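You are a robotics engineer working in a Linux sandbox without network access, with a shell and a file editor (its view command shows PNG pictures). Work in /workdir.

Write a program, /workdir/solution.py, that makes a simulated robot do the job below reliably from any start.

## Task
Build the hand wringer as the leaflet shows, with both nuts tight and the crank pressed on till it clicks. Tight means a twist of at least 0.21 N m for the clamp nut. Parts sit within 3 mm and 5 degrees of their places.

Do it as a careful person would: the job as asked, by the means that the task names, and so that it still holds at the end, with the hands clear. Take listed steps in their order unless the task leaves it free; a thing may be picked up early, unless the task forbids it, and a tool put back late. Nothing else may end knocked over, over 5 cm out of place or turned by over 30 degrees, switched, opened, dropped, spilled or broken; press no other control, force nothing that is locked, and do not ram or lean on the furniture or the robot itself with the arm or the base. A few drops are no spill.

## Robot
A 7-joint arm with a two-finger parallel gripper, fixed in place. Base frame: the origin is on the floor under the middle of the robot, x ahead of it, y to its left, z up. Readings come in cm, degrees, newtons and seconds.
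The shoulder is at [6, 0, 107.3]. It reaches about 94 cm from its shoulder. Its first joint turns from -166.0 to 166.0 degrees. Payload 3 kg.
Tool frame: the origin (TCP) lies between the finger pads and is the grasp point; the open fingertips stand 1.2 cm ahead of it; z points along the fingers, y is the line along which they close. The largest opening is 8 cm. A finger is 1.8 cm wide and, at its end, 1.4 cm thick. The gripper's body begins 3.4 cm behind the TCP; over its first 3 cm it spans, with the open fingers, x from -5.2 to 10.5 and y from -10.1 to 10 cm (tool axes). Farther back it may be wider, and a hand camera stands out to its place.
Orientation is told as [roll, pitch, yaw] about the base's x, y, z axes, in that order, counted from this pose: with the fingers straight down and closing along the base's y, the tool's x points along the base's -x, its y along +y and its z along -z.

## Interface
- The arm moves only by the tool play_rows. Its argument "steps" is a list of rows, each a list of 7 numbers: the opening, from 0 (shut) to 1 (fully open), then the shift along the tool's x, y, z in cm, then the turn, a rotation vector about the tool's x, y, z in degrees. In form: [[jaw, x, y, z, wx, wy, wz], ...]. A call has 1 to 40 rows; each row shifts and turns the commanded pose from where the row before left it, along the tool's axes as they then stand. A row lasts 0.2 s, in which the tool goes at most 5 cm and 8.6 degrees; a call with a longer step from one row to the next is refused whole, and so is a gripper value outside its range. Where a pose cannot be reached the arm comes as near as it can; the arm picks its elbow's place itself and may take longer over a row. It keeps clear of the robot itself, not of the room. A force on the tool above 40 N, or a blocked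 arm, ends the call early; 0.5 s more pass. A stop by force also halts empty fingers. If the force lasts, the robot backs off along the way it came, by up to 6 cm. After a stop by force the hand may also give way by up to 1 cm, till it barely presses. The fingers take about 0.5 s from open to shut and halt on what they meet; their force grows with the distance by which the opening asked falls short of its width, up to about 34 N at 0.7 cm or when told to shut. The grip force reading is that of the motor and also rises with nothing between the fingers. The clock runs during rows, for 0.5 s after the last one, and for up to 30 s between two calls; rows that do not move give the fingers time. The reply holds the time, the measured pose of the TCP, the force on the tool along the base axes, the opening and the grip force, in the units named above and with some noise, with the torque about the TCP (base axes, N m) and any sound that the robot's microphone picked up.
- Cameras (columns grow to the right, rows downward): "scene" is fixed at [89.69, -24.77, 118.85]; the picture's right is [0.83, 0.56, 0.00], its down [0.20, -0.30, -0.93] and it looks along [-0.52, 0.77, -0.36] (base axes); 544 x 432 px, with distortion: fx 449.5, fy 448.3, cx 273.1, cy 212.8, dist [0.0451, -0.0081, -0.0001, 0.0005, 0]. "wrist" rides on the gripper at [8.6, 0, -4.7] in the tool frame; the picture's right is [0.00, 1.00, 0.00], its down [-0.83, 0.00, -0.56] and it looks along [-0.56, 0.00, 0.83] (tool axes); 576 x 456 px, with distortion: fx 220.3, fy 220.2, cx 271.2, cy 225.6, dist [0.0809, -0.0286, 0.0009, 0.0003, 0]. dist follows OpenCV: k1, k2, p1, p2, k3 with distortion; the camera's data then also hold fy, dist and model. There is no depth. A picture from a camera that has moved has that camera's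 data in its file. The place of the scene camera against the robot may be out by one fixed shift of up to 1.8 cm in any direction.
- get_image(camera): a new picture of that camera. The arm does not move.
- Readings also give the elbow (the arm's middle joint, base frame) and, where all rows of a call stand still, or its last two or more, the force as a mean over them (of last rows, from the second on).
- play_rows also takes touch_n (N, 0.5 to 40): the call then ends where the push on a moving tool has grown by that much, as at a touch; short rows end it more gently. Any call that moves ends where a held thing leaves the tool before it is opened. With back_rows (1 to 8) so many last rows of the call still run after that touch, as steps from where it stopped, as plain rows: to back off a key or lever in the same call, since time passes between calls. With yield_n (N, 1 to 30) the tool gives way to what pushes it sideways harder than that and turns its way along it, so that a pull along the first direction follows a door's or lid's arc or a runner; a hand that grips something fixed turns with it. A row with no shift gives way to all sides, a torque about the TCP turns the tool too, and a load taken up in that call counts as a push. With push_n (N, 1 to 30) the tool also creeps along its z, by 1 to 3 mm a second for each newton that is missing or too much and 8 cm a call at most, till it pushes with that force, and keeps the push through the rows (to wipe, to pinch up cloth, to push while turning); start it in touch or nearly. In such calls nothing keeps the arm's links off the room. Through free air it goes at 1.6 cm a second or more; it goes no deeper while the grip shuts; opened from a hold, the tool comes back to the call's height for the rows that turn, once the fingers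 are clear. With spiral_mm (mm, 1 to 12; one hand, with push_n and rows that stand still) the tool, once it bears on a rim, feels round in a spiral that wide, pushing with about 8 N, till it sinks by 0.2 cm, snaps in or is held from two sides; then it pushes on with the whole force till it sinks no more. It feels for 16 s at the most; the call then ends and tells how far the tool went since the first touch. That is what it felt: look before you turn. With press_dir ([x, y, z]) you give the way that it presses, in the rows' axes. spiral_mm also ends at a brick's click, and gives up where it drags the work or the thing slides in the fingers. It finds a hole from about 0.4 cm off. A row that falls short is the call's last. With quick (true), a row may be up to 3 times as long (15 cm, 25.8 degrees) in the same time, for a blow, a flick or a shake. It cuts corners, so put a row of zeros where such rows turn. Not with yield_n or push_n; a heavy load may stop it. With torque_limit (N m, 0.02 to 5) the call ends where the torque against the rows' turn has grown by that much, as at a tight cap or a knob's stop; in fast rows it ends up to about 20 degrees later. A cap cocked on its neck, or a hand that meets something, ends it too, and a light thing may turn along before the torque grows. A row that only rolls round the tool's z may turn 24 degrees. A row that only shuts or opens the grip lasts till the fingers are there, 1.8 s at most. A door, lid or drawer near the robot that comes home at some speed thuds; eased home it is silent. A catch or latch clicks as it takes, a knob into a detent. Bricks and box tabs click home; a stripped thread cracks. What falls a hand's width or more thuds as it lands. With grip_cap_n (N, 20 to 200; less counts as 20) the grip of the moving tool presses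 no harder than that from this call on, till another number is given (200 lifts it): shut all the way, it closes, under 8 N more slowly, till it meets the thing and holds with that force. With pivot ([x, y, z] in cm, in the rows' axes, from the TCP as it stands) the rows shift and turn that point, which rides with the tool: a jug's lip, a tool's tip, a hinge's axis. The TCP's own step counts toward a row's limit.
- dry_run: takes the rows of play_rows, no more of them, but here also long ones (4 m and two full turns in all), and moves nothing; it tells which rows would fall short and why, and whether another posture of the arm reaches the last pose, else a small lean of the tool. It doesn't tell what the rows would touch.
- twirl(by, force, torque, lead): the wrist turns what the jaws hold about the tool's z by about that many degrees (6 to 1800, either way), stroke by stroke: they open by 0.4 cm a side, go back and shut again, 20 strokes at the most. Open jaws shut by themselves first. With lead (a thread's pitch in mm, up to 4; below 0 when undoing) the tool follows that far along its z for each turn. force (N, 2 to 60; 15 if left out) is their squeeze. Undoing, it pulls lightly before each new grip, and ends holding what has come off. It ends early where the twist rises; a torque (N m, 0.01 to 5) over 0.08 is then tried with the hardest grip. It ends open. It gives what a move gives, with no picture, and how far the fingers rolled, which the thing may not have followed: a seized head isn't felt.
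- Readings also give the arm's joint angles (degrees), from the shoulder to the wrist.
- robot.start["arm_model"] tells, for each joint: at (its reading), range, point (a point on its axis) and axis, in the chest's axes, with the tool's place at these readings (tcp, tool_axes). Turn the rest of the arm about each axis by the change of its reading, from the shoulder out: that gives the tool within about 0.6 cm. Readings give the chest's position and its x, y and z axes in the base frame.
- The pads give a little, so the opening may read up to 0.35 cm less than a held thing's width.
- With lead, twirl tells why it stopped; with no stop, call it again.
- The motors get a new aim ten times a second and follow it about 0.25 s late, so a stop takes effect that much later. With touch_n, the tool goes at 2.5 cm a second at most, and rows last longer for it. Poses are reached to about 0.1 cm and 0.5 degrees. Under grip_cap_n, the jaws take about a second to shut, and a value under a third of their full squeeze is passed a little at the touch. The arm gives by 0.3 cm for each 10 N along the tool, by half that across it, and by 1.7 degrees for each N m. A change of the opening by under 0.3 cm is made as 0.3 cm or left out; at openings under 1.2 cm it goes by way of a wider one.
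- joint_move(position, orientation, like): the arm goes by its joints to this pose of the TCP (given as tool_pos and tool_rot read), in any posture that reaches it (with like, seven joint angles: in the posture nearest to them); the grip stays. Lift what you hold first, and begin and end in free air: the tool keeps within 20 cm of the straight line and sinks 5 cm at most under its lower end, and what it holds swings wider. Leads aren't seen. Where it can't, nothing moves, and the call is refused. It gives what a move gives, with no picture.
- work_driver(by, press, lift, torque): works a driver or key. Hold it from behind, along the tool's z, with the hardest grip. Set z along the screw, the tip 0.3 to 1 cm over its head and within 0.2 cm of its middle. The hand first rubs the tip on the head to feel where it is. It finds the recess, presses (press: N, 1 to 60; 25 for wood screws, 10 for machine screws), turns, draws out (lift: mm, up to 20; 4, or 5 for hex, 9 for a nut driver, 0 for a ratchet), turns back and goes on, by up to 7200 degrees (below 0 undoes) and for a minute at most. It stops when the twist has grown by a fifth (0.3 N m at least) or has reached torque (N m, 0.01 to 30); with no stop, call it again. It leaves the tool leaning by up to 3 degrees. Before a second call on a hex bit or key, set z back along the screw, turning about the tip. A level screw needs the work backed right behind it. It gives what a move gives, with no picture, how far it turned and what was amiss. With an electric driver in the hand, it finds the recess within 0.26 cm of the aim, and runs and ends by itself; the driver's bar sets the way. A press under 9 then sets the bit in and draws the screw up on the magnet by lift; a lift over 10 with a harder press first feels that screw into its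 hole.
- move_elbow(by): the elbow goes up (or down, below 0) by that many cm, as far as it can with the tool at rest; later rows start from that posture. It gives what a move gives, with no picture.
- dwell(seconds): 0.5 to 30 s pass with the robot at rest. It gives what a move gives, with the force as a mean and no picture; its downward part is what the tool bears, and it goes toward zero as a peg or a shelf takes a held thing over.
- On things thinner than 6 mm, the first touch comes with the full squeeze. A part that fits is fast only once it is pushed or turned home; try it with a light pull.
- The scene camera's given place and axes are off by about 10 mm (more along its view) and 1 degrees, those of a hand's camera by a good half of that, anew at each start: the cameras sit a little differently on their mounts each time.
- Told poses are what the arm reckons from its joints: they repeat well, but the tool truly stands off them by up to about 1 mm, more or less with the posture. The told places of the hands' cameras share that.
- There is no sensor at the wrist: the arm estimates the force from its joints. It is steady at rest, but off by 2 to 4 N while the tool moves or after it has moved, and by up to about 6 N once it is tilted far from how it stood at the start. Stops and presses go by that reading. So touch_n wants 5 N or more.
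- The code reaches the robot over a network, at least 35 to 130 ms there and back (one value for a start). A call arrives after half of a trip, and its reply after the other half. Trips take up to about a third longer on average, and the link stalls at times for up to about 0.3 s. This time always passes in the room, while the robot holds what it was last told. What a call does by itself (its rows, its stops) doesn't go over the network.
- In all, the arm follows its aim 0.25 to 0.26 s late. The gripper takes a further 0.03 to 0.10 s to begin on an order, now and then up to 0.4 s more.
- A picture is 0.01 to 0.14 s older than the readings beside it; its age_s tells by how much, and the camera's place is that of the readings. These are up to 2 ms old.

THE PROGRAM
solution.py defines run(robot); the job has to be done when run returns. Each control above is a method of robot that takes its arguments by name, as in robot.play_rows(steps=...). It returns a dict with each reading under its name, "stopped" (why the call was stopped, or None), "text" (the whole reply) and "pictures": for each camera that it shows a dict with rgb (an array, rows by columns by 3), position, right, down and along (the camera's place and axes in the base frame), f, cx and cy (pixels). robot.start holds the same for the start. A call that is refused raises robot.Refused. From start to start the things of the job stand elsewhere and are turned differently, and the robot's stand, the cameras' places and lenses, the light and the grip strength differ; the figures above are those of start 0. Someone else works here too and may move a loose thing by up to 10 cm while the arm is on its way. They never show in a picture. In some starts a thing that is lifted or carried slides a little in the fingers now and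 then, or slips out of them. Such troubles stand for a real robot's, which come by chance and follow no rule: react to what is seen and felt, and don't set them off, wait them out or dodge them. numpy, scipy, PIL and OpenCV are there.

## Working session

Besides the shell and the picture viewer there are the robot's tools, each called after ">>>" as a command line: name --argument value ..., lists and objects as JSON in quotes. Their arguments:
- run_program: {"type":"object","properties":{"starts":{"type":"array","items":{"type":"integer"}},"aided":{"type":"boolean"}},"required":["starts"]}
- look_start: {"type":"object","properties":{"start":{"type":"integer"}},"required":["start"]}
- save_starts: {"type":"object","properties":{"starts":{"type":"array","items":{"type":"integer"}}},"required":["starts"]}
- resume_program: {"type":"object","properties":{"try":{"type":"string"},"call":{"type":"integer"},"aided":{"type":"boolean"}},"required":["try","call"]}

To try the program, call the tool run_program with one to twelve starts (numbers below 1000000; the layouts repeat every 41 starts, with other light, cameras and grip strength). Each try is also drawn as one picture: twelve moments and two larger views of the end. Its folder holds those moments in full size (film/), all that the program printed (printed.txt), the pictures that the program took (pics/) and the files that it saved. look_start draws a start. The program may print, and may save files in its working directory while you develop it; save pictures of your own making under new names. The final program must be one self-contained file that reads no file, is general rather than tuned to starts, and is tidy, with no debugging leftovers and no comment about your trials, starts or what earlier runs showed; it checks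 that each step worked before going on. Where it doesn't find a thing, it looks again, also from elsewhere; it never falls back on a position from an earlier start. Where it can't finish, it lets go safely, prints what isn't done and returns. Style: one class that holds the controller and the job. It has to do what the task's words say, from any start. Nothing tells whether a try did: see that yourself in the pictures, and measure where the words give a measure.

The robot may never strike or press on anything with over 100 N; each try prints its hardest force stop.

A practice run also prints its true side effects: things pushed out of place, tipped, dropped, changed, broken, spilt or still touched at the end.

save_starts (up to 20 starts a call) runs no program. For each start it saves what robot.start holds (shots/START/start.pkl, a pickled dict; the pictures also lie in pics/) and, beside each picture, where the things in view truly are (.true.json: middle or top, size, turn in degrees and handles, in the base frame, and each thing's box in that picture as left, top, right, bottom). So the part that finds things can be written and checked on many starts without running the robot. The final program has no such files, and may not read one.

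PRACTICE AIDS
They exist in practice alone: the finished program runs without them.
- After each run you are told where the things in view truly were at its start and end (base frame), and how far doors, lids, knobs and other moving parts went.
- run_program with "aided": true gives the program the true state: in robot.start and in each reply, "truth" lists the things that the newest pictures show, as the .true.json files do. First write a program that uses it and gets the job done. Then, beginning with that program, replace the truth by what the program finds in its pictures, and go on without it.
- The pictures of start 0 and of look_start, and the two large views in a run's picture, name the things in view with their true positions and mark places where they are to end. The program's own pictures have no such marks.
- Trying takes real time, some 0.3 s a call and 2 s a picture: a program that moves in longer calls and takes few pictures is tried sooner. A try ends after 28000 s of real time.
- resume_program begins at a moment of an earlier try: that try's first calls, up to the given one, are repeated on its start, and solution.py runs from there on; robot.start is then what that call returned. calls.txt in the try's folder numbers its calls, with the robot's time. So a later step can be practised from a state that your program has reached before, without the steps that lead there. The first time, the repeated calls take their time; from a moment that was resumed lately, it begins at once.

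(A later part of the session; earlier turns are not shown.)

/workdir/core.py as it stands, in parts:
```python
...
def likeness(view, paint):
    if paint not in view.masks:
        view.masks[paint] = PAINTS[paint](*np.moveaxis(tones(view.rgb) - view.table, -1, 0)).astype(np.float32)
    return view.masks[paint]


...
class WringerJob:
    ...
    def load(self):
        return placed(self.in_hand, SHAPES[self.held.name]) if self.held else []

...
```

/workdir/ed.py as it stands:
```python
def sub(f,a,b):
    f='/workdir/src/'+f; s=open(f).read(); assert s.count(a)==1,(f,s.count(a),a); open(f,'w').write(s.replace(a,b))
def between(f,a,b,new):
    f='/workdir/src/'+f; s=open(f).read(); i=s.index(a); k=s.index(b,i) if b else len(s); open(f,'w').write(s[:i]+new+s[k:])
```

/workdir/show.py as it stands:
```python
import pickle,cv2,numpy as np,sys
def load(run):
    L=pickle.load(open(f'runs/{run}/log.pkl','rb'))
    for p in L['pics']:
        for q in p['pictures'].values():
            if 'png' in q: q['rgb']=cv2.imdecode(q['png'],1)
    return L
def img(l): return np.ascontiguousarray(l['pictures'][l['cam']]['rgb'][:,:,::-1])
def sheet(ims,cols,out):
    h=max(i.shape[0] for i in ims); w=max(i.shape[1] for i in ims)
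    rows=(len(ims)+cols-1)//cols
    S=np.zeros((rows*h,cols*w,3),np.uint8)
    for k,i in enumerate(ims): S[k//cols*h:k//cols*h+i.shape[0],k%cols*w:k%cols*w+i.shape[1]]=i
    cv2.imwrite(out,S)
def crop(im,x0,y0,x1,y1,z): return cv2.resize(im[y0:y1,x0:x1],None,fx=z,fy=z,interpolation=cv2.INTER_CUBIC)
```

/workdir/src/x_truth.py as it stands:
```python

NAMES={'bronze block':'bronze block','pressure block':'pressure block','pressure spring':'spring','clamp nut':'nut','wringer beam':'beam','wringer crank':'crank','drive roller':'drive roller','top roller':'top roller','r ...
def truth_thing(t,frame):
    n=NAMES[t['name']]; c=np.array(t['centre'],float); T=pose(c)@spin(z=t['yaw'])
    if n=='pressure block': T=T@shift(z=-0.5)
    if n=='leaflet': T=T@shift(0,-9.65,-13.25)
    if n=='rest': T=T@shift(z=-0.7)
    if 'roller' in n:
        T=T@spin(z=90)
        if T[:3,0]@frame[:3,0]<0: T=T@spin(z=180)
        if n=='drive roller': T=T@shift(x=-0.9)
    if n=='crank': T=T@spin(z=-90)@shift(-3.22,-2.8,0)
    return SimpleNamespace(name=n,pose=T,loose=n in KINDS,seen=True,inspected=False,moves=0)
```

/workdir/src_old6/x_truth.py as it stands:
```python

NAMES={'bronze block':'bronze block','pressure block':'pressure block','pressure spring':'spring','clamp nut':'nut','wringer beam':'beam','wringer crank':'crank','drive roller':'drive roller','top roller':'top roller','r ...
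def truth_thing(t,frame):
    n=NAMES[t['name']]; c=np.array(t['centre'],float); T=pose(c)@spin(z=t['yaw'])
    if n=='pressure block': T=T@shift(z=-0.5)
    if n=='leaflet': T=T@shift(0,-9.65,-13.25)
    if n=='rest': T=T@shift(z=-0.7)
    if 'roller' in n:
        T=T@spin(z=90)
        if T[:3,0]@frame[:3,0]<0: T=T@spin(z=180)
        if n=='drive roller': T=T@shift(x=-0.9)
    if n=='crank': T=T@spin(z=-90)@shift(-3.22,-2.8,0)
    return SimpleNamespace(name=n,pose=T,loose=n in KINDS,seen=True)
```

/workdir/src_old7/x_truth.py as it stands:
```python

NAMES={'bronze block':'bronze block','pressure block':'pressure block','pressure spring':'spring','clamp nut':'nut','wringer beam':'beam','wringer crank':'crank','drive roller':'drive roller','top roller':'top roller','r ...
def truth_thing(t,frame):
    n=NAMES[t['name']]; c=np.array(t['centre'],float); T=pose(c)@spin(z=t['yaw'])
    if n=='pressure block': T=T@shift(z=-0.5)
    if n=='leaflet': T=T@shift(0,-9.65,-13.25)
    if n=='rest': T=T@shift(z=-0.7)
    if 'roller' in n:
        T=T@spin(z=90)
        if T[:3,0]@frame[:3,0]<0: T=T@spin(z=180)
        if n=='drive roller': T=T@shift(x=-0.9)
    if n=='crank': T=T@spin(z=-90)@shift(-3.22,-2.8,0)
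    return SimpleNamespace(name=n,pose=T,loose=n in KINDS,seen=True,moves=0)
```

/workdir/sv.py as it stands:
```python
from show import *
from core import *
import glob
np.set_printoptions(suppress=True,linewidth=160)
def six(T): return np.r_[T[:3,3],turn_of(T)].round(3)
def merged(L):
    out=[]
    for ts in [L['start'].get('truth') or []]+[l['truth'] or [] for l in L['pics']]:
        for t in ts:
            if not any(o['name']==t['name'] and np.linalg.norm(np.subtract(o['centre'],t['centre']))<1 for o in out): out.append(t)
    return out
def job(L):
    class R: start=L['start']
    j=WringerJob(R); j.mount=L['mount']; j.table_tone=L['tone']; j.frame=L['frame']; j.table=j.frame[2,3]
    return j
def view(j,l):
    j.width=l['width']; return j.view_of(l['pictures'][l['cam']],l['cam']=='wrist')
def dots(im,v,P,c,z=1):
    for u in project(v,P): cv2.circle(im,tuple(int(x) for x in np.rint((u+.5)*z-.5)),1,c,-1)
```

```bash
cd /workdir; grep -c ' ok ' kin.out; grep -v ' ok ' kin.out; grep '!' kin.out; echo; grep -v '^  #' runs/033_start5/log.txt | grep -E 'DROPPING|inspect|pose_at|->|take|^[a-z]' | cut -c1-170; echo; grep -v '^  #' runs/033_start12/log.txt | head -50 | cut -c1-170
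```

```text
41

[15 28] take bronze block [ 22.  -13.    1.1] lean 0 w 1.9 jaw 3.9 q3 0 plan_seating cpu 13
[22 54] DROPPING bronze block at [16.3 -5.  22.4]
bronze block: dev drop
[29 71] inspect bronze block [16.6 -5.4  1.1] tilt 0
[35 88]    pose_at views 3 r0.80
[35 88]    -> True [16.71 -5.41  1.07] tilt 0 truth-est [0.05 0.22 0.03] tilt0
[35 88] take bronze block [16.7 -5.4  1.1] lean 0 w 1.9 jaw 3.9 q3 0 plan_seating cpu 18
[53 126] take bronze block [-12.2 -16.2   1.1] lean 0 w 1.9 jaw 3.2 q3 0 plan_seating cpu 18
[60 140] DROPPING bronze block at [-12.1 -16.2  18.3]
bronze block: dev drop
[67 153] inspect bronze block [-12.3 -16.1   1.1] tilt 0
[73 167]    pose_at views 3 r0.82
[73 167]    -> True [-12.13 -16.18   1.06] tilt 0 truth-est [-0.02  0.15  0.04] tilt0
[73 167] take bronze block [-12.1 -16.2   1.1] lean 0 w 1.9 jaw 2.6 q3 0 plan_seating cpu 23
[91 206] take drive roller [  3.6 -14.3   2.7] lean 0 w 3.8 jaw 5.8 q3 0 plan_seating cpu 24
[110 256] take top roller [  3.7 -20.7   2.7] lean 0 w 3.8 jaw 5.8 q3 -0 plan_seating cpu 26
[128 301] take pressure block [17.5  8.1  0.9] lean 7 w 1.9 jaw 3.9 q3 66 plan_seating cpu 28
[137 320] DROPPING pressure block at [17.7  8.2 12.3]
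pressure block: dev drop
[146 338] inspect pressure block [17.5  8.   0.9] tilt 0
[152 353]    pose_at views 3 r0.81
[152 353]    -> True [17.55  8.01  0.88] tilt 0 truth-est [0.12 0.16 0.02] tilt0
[152 353] take pressure block [17.5  8.   0.9] lean 7 w 1.9 jaw 3.9 q3 66 plan_seating cpu 35
[173 405] take pressure block [-20.  -20.6   0.9] lean 0 w 1.9 jaw 3.9 q3 0 plan_seating cpu 36
[180 421] DROPPING pressure block at [-16.6  -9.7  22.2]
pressure block: dev drop
[187 437] inspect pressure block [-15.6 -19.9   1.1] tilt 39
[197 467]    pose_at views 3 r0.84
[197 467]    -> True [-15.39 -19.81   0.9 ] tilt 90 truth-est [-0.09  0.17 -0.  ] tilt90
[197 467] take pressure block [-15.4 -19.8   0.9] lean 49 w 3.0 jaw 5.0 q3 1 plan_setting_down cpu 45
[212 506] take pressure block [-16.  -20.    0.9] lean 0 w 1.9 jaw 3.9 q3 0 plan_seating cpu 46
[236 551] take spring [37.6  4.2  1.2] lean 0 w 1.5 jaw 3.5 q3 0 plan_seating cpu 46
[243 567] DROPPING spring at [20.5  3.2 22.5]
spring: dev drop
[250 585] inspect spring [21.6  3.4  1.2] tilt 0
[256 599]    pose_at views 3 r0.81
[256 599]    -> True [21.65  3.39  1.19] tilt 0 truth-est [-0.02  0.12  0.01] tilt0
[256 599] take spring [21.6  3.4  1.2] lean 0 w 1.5 jaw 3.5 q3 37 plan_seating cpu 51
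[275 644] take spring [27.1  7.6  1.2] lean 0 w 1.5 jaw 3.5 q3 0 plan_seating cpu 52
[284 663] DROPPING spring at [-7.4  2.  22.5]
spring: dev drop
[291 683] inspect spring [-3.6  9.2  0.7] tilt 90
[299 702]    pose_at views 3 r0.61
[299 702]    -> True [-4.1   9.14  0.73] tilt 90 truth-est [ 0.2   0.22 -0.03] tilt90
[299 702] take spring [-4.1  9.1  0.7] lean 0 w 1.5 jaw 3.5 q3 65 plan_setting_down cpu 58
[316 744] take spring [-14.  -18.    0.7] lean 42 w 1.5 jaw 3.5 q3 -1 plan_seating cpu 60
spring: the part is not where it lay
[323 764] inspect spring [-14.2 -18.2   1.2] tilt 0
[329 779]    pose_at views 3 r0.63
[329 779]    -> True [-13.86 -18.22   0.72] tilt 90 truth-est [-0.13  0.07 -0.03] tilt90
[329 779] take spring [-13.9 -18.2   0.7] lean 42 w 1.5 jaw 3.5 q3 -1 plan_seating cpu 64
[350 819] take beam [-31.7 -11.7   0.6] lean 0 w 4.6 jaw 6.6 q3 0 plan_seating cpu 64
[361 844] DROPPING beam at [-31.5 -11.7  23.5]
beam: dev drop
[368 859] inspect beam [-31.5 -11.7   0.6] tilt 0
[374 874]    pose_at views 3 r0.59
[374 874]    -> True [-31.45 -11.74   0.51] tilt 0 truth-est [-0.01  0.15  0.08] tilt0
[374 874] take beam [-31.5 -11.7   0.5] lean 0 w 4.6 jaw 6.6 q3 0 plan_seating cpu 68
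[395 919] take nut [38.9 -0.5  0.8] lean 0 w 3.0 jaw 5.0 q3 0 plan_seating cpu 69
[402 933] DROPPING nut at [15.7  2.7 22. ]
nut: dev drop
[409 949] inspect nut [17.8  3.   0.8] tilt 0
[415 964]    pose_at views 3 r0.74
[415 964]    -> True [17.96  3.04  0.77] tilt 0 truth-est [0.06 0.12 0.03] tilt0
[415 964] take nut [32.7 23.3  0.8] lean 0 w 3.0 jaw 5.0 q3 -0 plan_seating cpu 79
[422 986] DROPPING nut at [25.2 18.1 22. ]
nut: dev drop
[429 1001] inspect nut [26.9 19.6  0.8] tilt 0
[439 1030]    pose_at views 3 r0.58
[439 1030]    -> True [26.99 19.56  0.78] tilt 0 truth-est [0.08 0.15 0.02] tilt0
[439 1030] take nut [18.   3.   0.8] lean 7 w 3.0 jaw 5.0 q3 38 plan_setting_down cpu 91
[456 1079] take nut [28.  -0.   0.8] lean 0 w 3.0 jaw 5.0 q3 0 plan_seating cpu 95
[474 1142] take nut [27.  19.6  0.8] lean 7 w 3.0 jaw 5.0 q3 -0 plan_setting_down cpu 97
[487 1168] take nut [28.  -0.   0.8] lean 0 w 3.0 jaw 5.0 q3 0 plan_seating cpu 98
[506 1229] take crank [-20.6   4.1   1. ] lean 0 w 2.0 jaw 4.0 q3 -64 plan_seating cpu 100
[517 1252] DROPPING crank at [-20.1  11.8  21.4]
crank: dev drop
[526 1269] inspect crank [-19.9   3.9   1. ] tilt 0
[532 1284]    pose_at views 3 r0.67
[532 1284]    -> True [-19.89   3.9    1.  ] tilt 0 truth-est [ 0.06  0.21 -0.  ] tilt90
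[532 1284] take crank [-19.9   3.9   1. ] lean 7 w 2.2 jaw 4.2 q3 -33 plan_setting_down cpu 113
[549 1333] take crank [-24. -16.   1.] lean 0 w 2.0 jaw 4.0 q3 0 plan_seating cpu 114

[13 22] frame [ 60.014  10.025  73.993  -0.004   0.003 -90.044] mount [ 0.244  0.561  0.836 -0.54   0.488  0.019] unseen []
[13 22] awkward [] cpu 27
[13 22] STEP bronze block call 13
[13 22] take bronze block [30.5 11.4  1.1] lean 0 w 1.9 jaw 3.9 q3 -0 plan_seating cpu 27
[15 54]   fit settle 1 [ 0.06 -0.11 -0.   -0.   -0.    0.37] q0.85
[20 62]   fit check_hold 1 [ 0.01  0.01 -0.06  0.08  0.79  0.02] q0.90
[20 62]   hold w 1.83 truth-est (tool) [-0.1   0.03 -0.08] tilt0
[20 62] DROPPING bronze block at [29.1 10.9 22.4]
bronze block: dev drop
[27 77] inspect bronze block [30.2 11.3  1.1] tilt 0
[33 92]    pose_at views 3 r0.84
[33 92]    -> True [30.16 11.28  1.1 ] tilt 0 truth-est [-0.05  0.03  0.01] tilt0
[33 92] take bronze block [30.2 11.3  1.1] lean 0 w 1.9 jaw 3.9 q3 -0 plan_seating cpu 32
[35 102]   fit settle 1 [ 0.04 -0.08 -0.   -0.   -0.    0.56] q0.89
[40 109]   fit check_hold 1 [-0.07 -0.   -0.04  0.03  0.81  0.01] q0.89
[40 109]   hold w 1.83 truth-est (tool) [-0.21 -0.03 -0.07] tilt0
[42 115]   fit check_hold 1 [-0.1  -0.01 -0.03 -0.08  1.15 -0.  ] q0.89
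[42 115]   hold w 1.83 truth-est (tool) [-0.2  -0.02 -0.08] tilt0
[45 122]   touch 6 at [11.02  0.02 18.27] F [-1.8 -3.8  1.1]
[48 126]   touch 6 at [11.07 -0.05 18.17] F [-0.5 -1.9  0.4]
[51 129]   touch 6 at [10.96 -0.11 18.14] F [-1.1 -1.3  0.2]
[57 139]   painted 22 0.67
[59 142]   painted 147 0.82
[59 142]   seated truth-seat [ 0.02 -0.01  0.01] tilt0
[59 142] STEP bronze block call 59
[59 142] take bronze block [-38.3 -18.3   1.1] lean 0 w 1.9 jaw 3.9 q3 -0 plan_seating cpu 32
[61 151]   fit settle 1 [-0.06 -0.03  0.   -0.    0.   -0.28] q0.90
bronze block: stopped in row 7: the held thing left the tool; the commanded pose is now the measured one
[70 168] inspect bronze block [-42.6 -14.7   1.1] tilt 0
[76 182]    pose_at views 3 r0.83
[76 182]    -> True [-42.58 -14.76   1.07] tilt 0 truth-est [0.02 0.02 0.03] tilt180
[76 182] take bronze block [-42.6 -14.8   1.1] lean 0 w 1.9 jaw 3.9 q3 -0 plan_seating cpu 36
[78 189]   fit settle 1 [-0.04 -0.07 -0.   -0.    0.   -0.33] q0.90
bronze block: stopped in row 6: the held thing left the tool; the commanded pose is now the measured one
[87 206] inspect bronze block [-42.5 -14.7   1.1] tilt 0
[93 221]    pose_at views 3 r0.85
[93 221]    -> True [-42.54 -14.68   1.08] tilt 0 truth-est [-0.02 -0.06  0.02] tilt180
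[93 221] take bronze block [-42.5 -14.7   1.1] lean 0 w 1.9 jaw 3.9 q3 -0 plan_seating cpu 41
[95 228]   fit settle 1 [-0.03 -0.02  0.   -0.    0.   -0.17] q0.90
[100 235]   fit check_hold 1 [ 0.14 -0.01 -0.06 -0.01  1.31  0.01] q0.90
[100 235]   hold w 1.83 truth-est (tool) [ 0.06  0.08 -0.05] tilt180
[100 235] DROPPING bronze block at [-33.8  -8.3  22.4]
bronze block: dev drop
[107 250] inspect bronze block [-35.4  -7.4   0.9] tilt 90
[113 264]    pose_at views 3 r0.85
[113 264]    -> True [-35.33  -7.44   0.91] tilt 90 truth-est [ 0.06 -0.    0.  ] tilt90
[113 264] take bronze block [-35.3  -7.4   0.9] lean 28 w 2.2 jaw 4.2 q3 -4 plan_setting_down cpu 51
[117 284]   fit settle 1 [ 0.01 -0.04 -0.01  0.   -0.   -0.35] q0.90
[122 292]   fit check_hold 1 [ 0.08 -0.   -0.03 -0.14 -1.01 -0.18] q0.93
[122 292]   hold w 2.13 truth-est (tool) [-0.04  0.06 -0.05] tilt90
```

```bash
cd /workdir && grep -v '^  #' runs/033_start12/log.txt | grep -A32 'STEP drive' | cut -c1-170; grep -v '^  #' runs/033_start12/log.txt | grep pose_at | awk '{print $NF}' | sort | uniq -c | tr '\n' ' '
```

```text
[416 953] STEP drive roller call 416
[420 960] inspect drive roller [  5.2 -11.1   2.7] tilt 0
[426 974]    pose_at views 3 r0.22
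[426 974]    -> False [  5.14 -11.13   2.67] tilt 0 truth-est [0.   0.01 0.03] tilt90
[428 991] inspect drive roller [ -7.3 -24.4   1.9] tilt 0
[434 1010]    pose_at views 3 r0.08
[434 1010]    -> False [  5.14 -11.13   2.67] tilt 0 truth-est [0.   0.01 0.03] tilt90
[436 1020] inspect drive roller [-19.5  28.6   2.7] tilt 0
[442 1034]    pose_at views 3 r0.18
[442 1034]    -> False [  5.14 -11.13   2.67] tilt 0 truth-est [0.   0.01 0.03] tilt90
[446 1050] inspect drive roller [-0.3 -0.9  2.7] tilt 0
[452 1069]    pose_at views 3 r0.24
[452 1069]    -> False [  5.14 -11.13   2.67] tilt 0 truth-est [0.   0.01 0.03] tilt90
[458 1094] inspect drive roller [-2.6 -0.8  1.9] tilt 0
[464 1113]    pose_at views 3 r0.34
[464 1113]    -> False [  5.14 -11.13   2.67] tilt 0 truth-est [0.   0.01 0.03] tilt90
[464 1113] inspect drive roller [19.5 31.9  1.9] tilt 0
[470 1131]    pose_at views 3 r0.01
[470 1131]    -> False [  5.14 -11.13   2.67] tilt 0 truth-est [0.   0.01 0.03] tilt90
[472 1139] inspect drive roller [19.6 30.4  1.9] tilt 0
[478 1154]    pose_at views 3 r0.14
[478 1154]    -> False [  5.14 -11.13   2.67] tilt 0 truth-est [0.   0.01 0.03] tilt90
[480 1164] inspect drive roller [-2.5 18.   1.9] tilt 0
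[486 1182]    pose_at views 3 r0.65
[486 1182]    -> True [-0.56 22.61  9.87] tilt 156 truth-est [  5.73 -34.04  -7.34] tilt90
drive roller: no way to take it
[494 1223] inspect drive roller [-0.  -0.9  2.7] tilt 0
[500 1242]    pose_at views 3 r0.07
[500 1242]    -> False [-0.56 22.61  9.87] tilt 156 truth-est [  5.73 -34.04  -7.34] tilt90
[500 1242] inspect drive roller [-19.4  27.2   2.7] tilt 0
[506 1260]    pose_at views 3 r0.09
[506 1260]    -> False [-0.56 22.61  9.87] tilt 156 truth-est [  5.73 -34.04  -7.34] tilt90
[514 1288] inspect drive roller [  5.1 -11.1   2.7] tilt 0
      1 r-0.00       2 r-0.01       3 r-0.02       1 r-0.04       2 r-0.05       1 r-0.08       1 r-0.20       1 r-0.28       3 r0.01       1 r0.02       1 r0.03       4 r0.04       2 r0.05       2 r0.06       5 r0.07       2 r0.08       4 r0.09       2 r0.10       3 r0.11       3 r0.12       5 r0.13       4 r0.14       3 r0.16       5 r0.17       2 r0.18       2 r0.20       2 r0.21       8 r0.22      12 r0.23       3 r0.24       2 r0.25       2 r0.26       1 r0.27       4 r0.28       2 r0.29       4 r0.30       2 r0.31       2 r0.32       4 r0.33       5 r0.34       2 r0.35       2 r0.36       1 r0.37       1 r0.40       1 r0.42       1 r0.44       1 r0.47       1 r0.62       1 r0.65       2 r0.81       1 r0.83       1 r0.84       2 r0.85 
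```

```bash
cd /workdir && grep -v '^  #' runs/033_start12/log.txt | sed -n '50,260p' | grep -vE 'fit (settle|check_hold)|painted' | cut -c1-150 | head -150
```

```text
[122 292]   hold w 2.13 truth-est (tool) [-0.04  0.06 -0.05] tilt90
[124 298]   hold w 2.13 truth-est (tool) [ 0.04 -0.01 -0.03] tilt90
[128 305] take bronze block [-20.  -20.    1.5] lean 42 w 1.9 jaw 3.9 q3 -1 plan_seating cpu 53
bronze block: the part is not where it lay
[137 334] inspect bronze block [-24.2 -16.4   1.5] tilt 90
[143 348]    pose_at views 3 r0.81
[143 348]    -> True [-24.23 -16.37   1.49] tilt 90 truth-est [ 0.06 -0.06  0.02] tilt90
[143 348] take bronze block [-24.2 -16.4   1.5] lean 42 w 1.9 jaw 2.6 q3 -1 plan_seating cpu 59
[152 372]   hold w 1.89 truth-est (tool) [ 0.06 -0.06  0.06] tilt90
[154 377]   hold w 1.89 truth-est (tool) [0.09 0.   0.2 ] tilt180
[158 384]   hold w 1.89 truth-est (tool) [ 0.05 -0.04  0.19] tilt168
[161 391]   touch 6 at [-11.05   0.06  18.33] F [ 0.8 -1.3  1.5]
[164 395]   touch 6 at [-10.94  -0.14  17.9 ] F [ 0.6 -0.3 -0.2]
[165 397]   touch 10 at [-10.94  -0.14  17.89] F [ 0.7 -0.3 -0.2]
[166 398]   touch 15 at [-10.95  -0.13  17.89] F [ 0.6 -0.1 -0.3]
[169 402]   touch 6 at [-10.92  -0.1   17.9 ] F [-2.3  0.1  0.6]
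[170 403]   touch 10 at [-10.92  -0.09  17.9 ] F [-2.3 -0.3  0.5]
[171 405]   touch 15 at [-10.92  -0.09  17.89] F [-1.9 -0.3  0.7]
[174 408]   touch 6 at [-10.85   0.06  18.35] F [-2.  -3.   1.3]
[177 412]   touch 6 at [-10.9   -0.1   17.89] F [ 0.3 -1.1 -0.4]
[178 414]   touch 10 at [-10.9   -0.1   17.89] F [ 0.2 -1.1 -0.6]
[179 416]   touch 15 at [-10.9   -0.1   17.88] F [ 0.2 -1.5 -0.2]
[182 419]   touch 6 at [-11.    -0.08  17.88] F [ 0.2  0.3 -0.8]
[183 421]   touch 10 at [-11.    -0.08  17.88] F [ 0.1  0.4 -0.7]
[184 422]   touch 15 at [-11.01  -0.08  17.87] F [-0.   0.5 -0.7]
[187 426]   touch 6 at [-10.97  -0.1   17.94] F [-1.1  1.8 -1.1]
[188 428]   touch 10 at [-11.    -0.08  17.91] F [-0.4  3.9 -1. ]
[189 430]   touch 15 at [-11.    -0.09  17.9 ] F [-1.2  3.3 -0.1]
[192 433]   touch 6 at [-11.02  -0.09  17.88] F [2.1 2.4 1. ]
[193 435]   touch 10 at [-11.02  -0.09  17.88] F [2.4 2.7 1.5]
[194 437]   touch 15 at [-11.02  -0.09  17.87] F [2.4 2.7 1.6]
[197 440]   touch 6 at [-11.01  -0.1   17.88] F [1.4 1.7 0.9]
[198 442]   touch 10 at [-11.01  -0.1   17.87] F [2.8 2.4 0.8]
[199 443]   touch 15 at [-11.01  -0.09  17.85] F [ 2.5 -1.4  2.2]
[202 447]   touch 6 at [-11.03  -0.09  17.88] F [3.2 1.1 1.1]
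[203 448]   touch 10 at [-11.04  -0.09  17.87] F [3.3 1.  1.5]
[204 450]   touch 15 at [-11.03  -0.08  17.84] F [2.8 0.4 1.8]
[207 453]   touch 6 at [-11.06  -0.08  18.12] F [ 3.7 -3.   1.8]
[210 456]   touch 6 at [-11.32  -0.28  18.51] F [-0.6  0.8 -0.3]
[213 460]   touch 6 at [-11.07   0.04  18.3 ] F [-0.8 -1.6 -1.6]
[216 464]   touch 6 at [-10.91  -0.28  18.49] F [0.4 0.2 0.2]
[219 468]   touch 6 at [-11.09   0.27  18.42] F [ 1.  -0.4  0.2]
[222 472]   touch 6 at [-11.12  -0.24  18.46] F [ 2.9  2.  -0.6]
[225 476]   touch 6 at [-11.39  -0.03  18.48] F [ 0.3  0.6 -0.1]
[228 480]   touch 6 at [-10.85  -0.19  18.33] F [-0.9  1.7 -0.4]
[231 483]   touch 6 at [-10.81   0.31  18.39] F [ 0.1 -0.5  0.2]
[234 487]   touch 6 at [-11.22   0.31  18.42] F [-0.1 -0.1 -0.9]
[237 491]   touch 6 at [-10.9    0.04  18.27] F [ 1.1 -1.9 -0.9]
[240 494]   touch 6 at [-10.78  -0.04  18.37] F [-3.  -2.   0.5]
[243 498]   touch 6 at [-11.38  -0.23  18.49] F [-0.5 -1.   0.8]
[246 502]   touch 6 at [-11.03   0.4   18.42] F [-0.8 -1.8  0.6]
[249 506]   touch 6 at [-10.74   0.16  18.38] F [-1.  -1.9 -1.4]
[252 510]   touch 6 at [-11.38   0.18  18.47] F [-0.8 -0.4 -2.1]
[255 514]   touch 6 at [-11.01  -0.26  18.48] F [-0.5  1.9 -1.2]
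[258 518]   touch 6 at [-10.79  -0.15  18.32] F [-1.9 -0.2  0.8]
[261 521]   touch 6 at [-10.98   0.18  18.37] F [-1.1  1.   0.5]
[264 525]   touch 6 at [-11.41   0.05  18.48] F [ 0.3 -0.7 -0.8]
[267 529]   touch 6 at [-10.86   0.29  18.41] F [-0.7 -0.3 -1.4]
[270 532]   touch 6 at [-10.64   0.05  18.45] F [ 0.4 -1.4 -1.1]
[273 536]   touch 6 at [-11.15   0.27  18.4 ] F [ 2.1 -2.  -2.1]
[276 540]   touch 6 at [-11.11   0.1   18.31] F [ 1.1 -2.5  1.9]
[279 544]   touch 6 at [-10.82   0.09  18.31] F [-0.8 -0.9  0.4]
[282 548]   touch 6 at [-11.11   0.17  18.37] F [-0.3 -1.7  1.1]
[285 551]   touch 6 at [-10.87   0.14  18.34] F [-0.8  0.2  0.4]
bronze block: the part does not go in
[288 554]   hold w 1.89 truth-est (tool) [ 0.03 -0.06  0.12] tilt169
[292 563]   hold w 1.89 truth-est (tool) [-0.05  0.   -0.01] tilt162
[294 564]   hold w 1.89 truth-est (tool) [-0.04 -0.01 -0.01] tilt163
[303 584] inspect drive roller [  5.2 -11.1   2.7] tilt 0
[309 599]    pose_at views 3 r0.22
[309 599]    -> False [  5.14 -11.13   2.67] tilt 0 truth-est [0.   0.01 0.03] tilt90
[309 599] inspect bronze block [-20.1 -19.7   1.1] tilt 0
[315 624]    pose_at views 3 r0.81
[315 624]    -> True [-20.15 -19.66   1.08] tilt 0 truth-est [-0.01 -0.07  0.03] tilt180
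[317 631] inspect drive roller [-20.9  30.4   2.7] tilt 0
[323 644]    pose_at views 3 r-0.02
[323 644]    -> False [  5.14 -11.13   2.67] tilt 0 truth-est [0.   0.01 0.03] tilt90
[323 644] inspect drive roller [ 16.9 -12.2   1.9] tilt 0
[331 671]    pose_at views 3 r0.18
[331 671]    -> False [  5.14 -11.13   2.67] tilt 0 truth-est [0.   0.01 0.03] tilt90
[333 685] inspect drive roller [-0.8 -0.7  2.7] tilt 0
[339 707]    pose_at views 3 r0.25
[339 707]    -> False [  5.14 -11.13   2.67] tilt 0 truth-est [0.   0.01 0.03] tilt90
[343 724] inspect drive roller [-19.4  27.3   1.9] tilt 0
[349 737]    pose_at views 3 r-0.04
[349 737]    -> False [  5.14 -11.13   2.67] tilt 0 truth-est [0.   0.01 0.03] tilt90
[349 737] inspect drive roller [37.6 -3.5  2.7] tilt 0
[355 762]    pose_at views 3 r0.16
[355 762]    -> False [  5.14 -11.13   2.67] tilt 0 truth-est [0.   0.01 0.03] tilt90
[365 798] inspect drive roller [-4.  -0.9  1.9] tilt 0
[371 816]    pose_at views 3 r0.28
[371 816]    -> False [  5.14 -11.13   2.67] tilt 0 truth-est [0.   0.01 0.03] tilt90
[371 816] inspect drive roller [19.5 31.9  1.9] tilt 0
[377 833]    pose_at views 3 r0.10
[377 833]    -> False [  5.14 -11.13   2.67] tilt 0 truth-est [0.   0.01 0.03] tilt90
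[379 841] inspect drive roller [19.6 30.3  1.9] tilt 0
[385 854]    pose_at views 3 r0.11
[385 854]    -> False [  5.14 -11.13   2.67] tilt 0 truth-est [0.   0.01 0.03] tilt90
[387 864] inspect drive roller [-16.7  -0.4   1.9] tilt 0
[393 886]    pose_at views 3 r0.09
[393 886]    -> False [  5.14 -11.13   2.67] tilt 0 truth-est [0.   0.01 0.03] tilt90
[399 915] take bronze block [-20.1 -19.7   1.1] lean 0 w 1.9 jaw 3.9 q3 -0 plan_seating cpu 183
[406 931]   hold w 1.83 truth-est (tool) [-0.01  0.01  0.07] tilt180
[408 936]   hold w 1.83 truth-est (tool) [-0.03  0.01  0.02] tilt180
[416 953]   seated truth-seat [ 0.02 -0.02  0.01] tilt180
[416 953] STEP drive roller call 416
[420 960] inspect drive roller [  5.2 -11.1   2.7] tilt 0
[426 974]    pose_at views 3 r0.22
[426 974]    -> False [  5.14 -11.13   2.67] tilt 0 truth-est [0.   0.01 0.03] tilt90
[428 991] inspect drive roller [ -7.3 -24.4   1.9] tilt 0
[434 1010]    pose_at views 3 r0.08
[434 1010]    -> False [  5.14 -11.13   2.67] tilt 0 truth-est [0.   0.01 0.03] tilt90
[436 1020] inspect drive roller [-19.5  28.6   2.7] tilt 0
[442 1034]    pose_at views 3 r0.18
[442 1034]    -> False [  5.14 -11.13   2.67] tilt 0 truth-est [0.   0.01 0.03] tilt90
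[446 1050] inspect drive roller [-0.3 -0.9  2.7] tilt 0
[452 1069]    pose_at views 3 r0.24
[452 1069]    -> False [  5.14 -11.13   2.67] tilt 0 truth-est [0.   0.01 0.03] tilt90
[458 1094] inspect drive roller [-2.6 -0.8  1.9] tilt 0
[464 1113]    pose_at views 3 r0.34
[464 1113]    -> False [  5.14 -11.13   2.67] tilt 0 truth-est [0.   0.01 0.03] tilt90
[464 1113] inspect drive roller [19.5 31.9  1.9] tilt 0
[470 1131]    pose_at views 3 r0.01
[470 1131]    -> False [  5.14 -11.13   2.67] tilt 0 truth-est [0.   0.01 0.03] tilt90
[472 1139] inspect drive roller [19.6 30.4  1.9] tilt 0
[478 1154]    pose_at views 3 r0.14
[478 1154]    -> False [  5.14 -11.13   2.67] tilt 0 truth-est [0.   0.01 0.03] tilt90
[480 1164] inspect drive roller [-2.5 18.   1.9] tilt 0
[486 1182]    pose_at views 3 r0.65
[486 1182]    -> True [-0.56 22.61  9.87] tilt 156 truth-est [  5.73 -34.04  -7.34] tilt90
drive roller: no way to take it
[494 1223] inspect drive roller [-0.  -0.9  2.7] tilt 0
[500 1242]    pose_at views 3 r0.07
[500 1242]    -> False [-0.56 22.61  9.87] tilt 156 truth-est [  5.73 -34.04  -7.34] tilt90
[500 1242] inspect drive roller [-19.4  27.2   2.7] tilt 0
[506 1260]    pose_at views 3 r0.09
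[506 1260]    -> False [-0.56 22.61  9.87] tilt 156 truth-est [  5.73 -34.04  -7.34] tilt90
[514 1288] inspect drive roller [  5.1 -11.1   2.7] tilt 0
[520 1305]    pose_at views 3 r0.23
[520 1305]    -> False [-0.56 22.61  9.87] tilt 156 truth-est [  5.73 -34.04  -7.34] tilt90
[522 1320] inspect drive roller [19.5 31.9  1.9] tilt 0
[528 1335]    pose_at views 3 r0.21
[528 1335]    -> False [-0.56 22.61  9.87] tilt 156 truth-est [  5.73 -34.04  -7.34] tilt90
[530 1343] inspect drive roller [-1.6 -0.9  1.9] tilt 0
[536 1362]    pose_at views 3 r0.11
[536 1362]    -> False [-0.56 22.61  9.87] tilt 156 truth-est [  5.73 -34.04  -7.34] tilt90
[536 1362] inspect drive roller [19.5 30.4  1.9] tilt 0
[542 1382]    pose_at views 3 r-0.08
[542 1382]    -> False [-0.56 22.61  9.87] tilt 156 truth-est [  5.73 -34.04  -7.34] tilt90
[544 1392] inspect drive roller [-3.7 -0.7  2.7] tilt 0
```

```bash
cd /workdir && grep -v '^  #' runs/033_start12/log.txt | grep -E '^\[(15[2-8]|28[8-9]|29[0-9]) ' | cut -c1-150; cat > creamv.py <<'E'
from sv import *
def pair(j,l):
    v=view(j,l); m=(likeness(v,'cream')*255).astype(np.uint8)
    return img(l),cv2.cvtColor(m,cv2.COLOR_GRAY2BGR)
L=load('033_start12'); P={p['n']:p for p in L['pics']}; j=job(L)
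for p in L['pics']:
    d=[t for t in p['things'] if t.name=='drive roller']
    if d and not d[0].seen: print('lost before',p['n'],p['name'],'prev',prev['n'],prev['name']); break
    prev=p
ps=[pair(j,l) for l in (prev,P[305],P[307],P[309])]
sheet([p[0] for p in ps]+[p[1] for p in ps],4,'/tmp/a.png')
import pickle
for p in L['pics']:
    for q in p['pictures'].values(): q.pop('rgb')
L['pics']=[p for p in L['pics'] if p['n']<560]; pickle.dump(L,open('runs/033_start12/log.pkl','wb'))
E
python3 creamv.py; df -h /workdir | tail -1
```

```text
[152 372]   fit check_hold 1 [-0.07  0.    0.13 -0.68 -4.61 -0.14] q0.72
[152 372]   hold w 1.89 truth-est (tool) [ 0.06 -0.06  0.06] tilt90
[154 377]   fit check_hold 1 [  0.13  -0.01  -0.09   0.1  -11.95   0.15] q0.77
[154 377]   hold w 1.89 truth-est (tool) [0.09 0.   0.2 ] tilt180
[158 384]   fit check_hold 1 [ 0.04 -0.    0.07 -0.19  3.86  0.21] q0.62
[158 384]   hold w 1.89 truth-est (tool) [ 0.05 -0.04  0.19] tilt168
[288 554]   fit check_hold 1 [ 0.01  0.    0.06 -0.06  3.03  0.01] q0.71
[288 554]   hold w 1.89 truth-est (tool) [ 0.03 -0.06  0.12] tilt169
[292 563]   fit check_hold 1 [-0.04  0.    0.14 -0.09  6.4   0.04] q0.77
[292 563]   hold w 1.89 truth-est (tool) [-0.05  0.   -0.01] tilt162
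[294 564]   fit check_hold 1 [-0.03  0.    0.05 -0.22  2.24 -0.09] q0.91
[294 564]   hold w 1.89 truth-est (tool) [-0.04 -0.01 -0.01] tilt163
lost before 152 ['take', 'take', 'check_hold', 'check_hold'] prev 147 ['persist', 'try_step', 'take', 'take']
/dev/vda        252G  3.9G   78G   5% /
```

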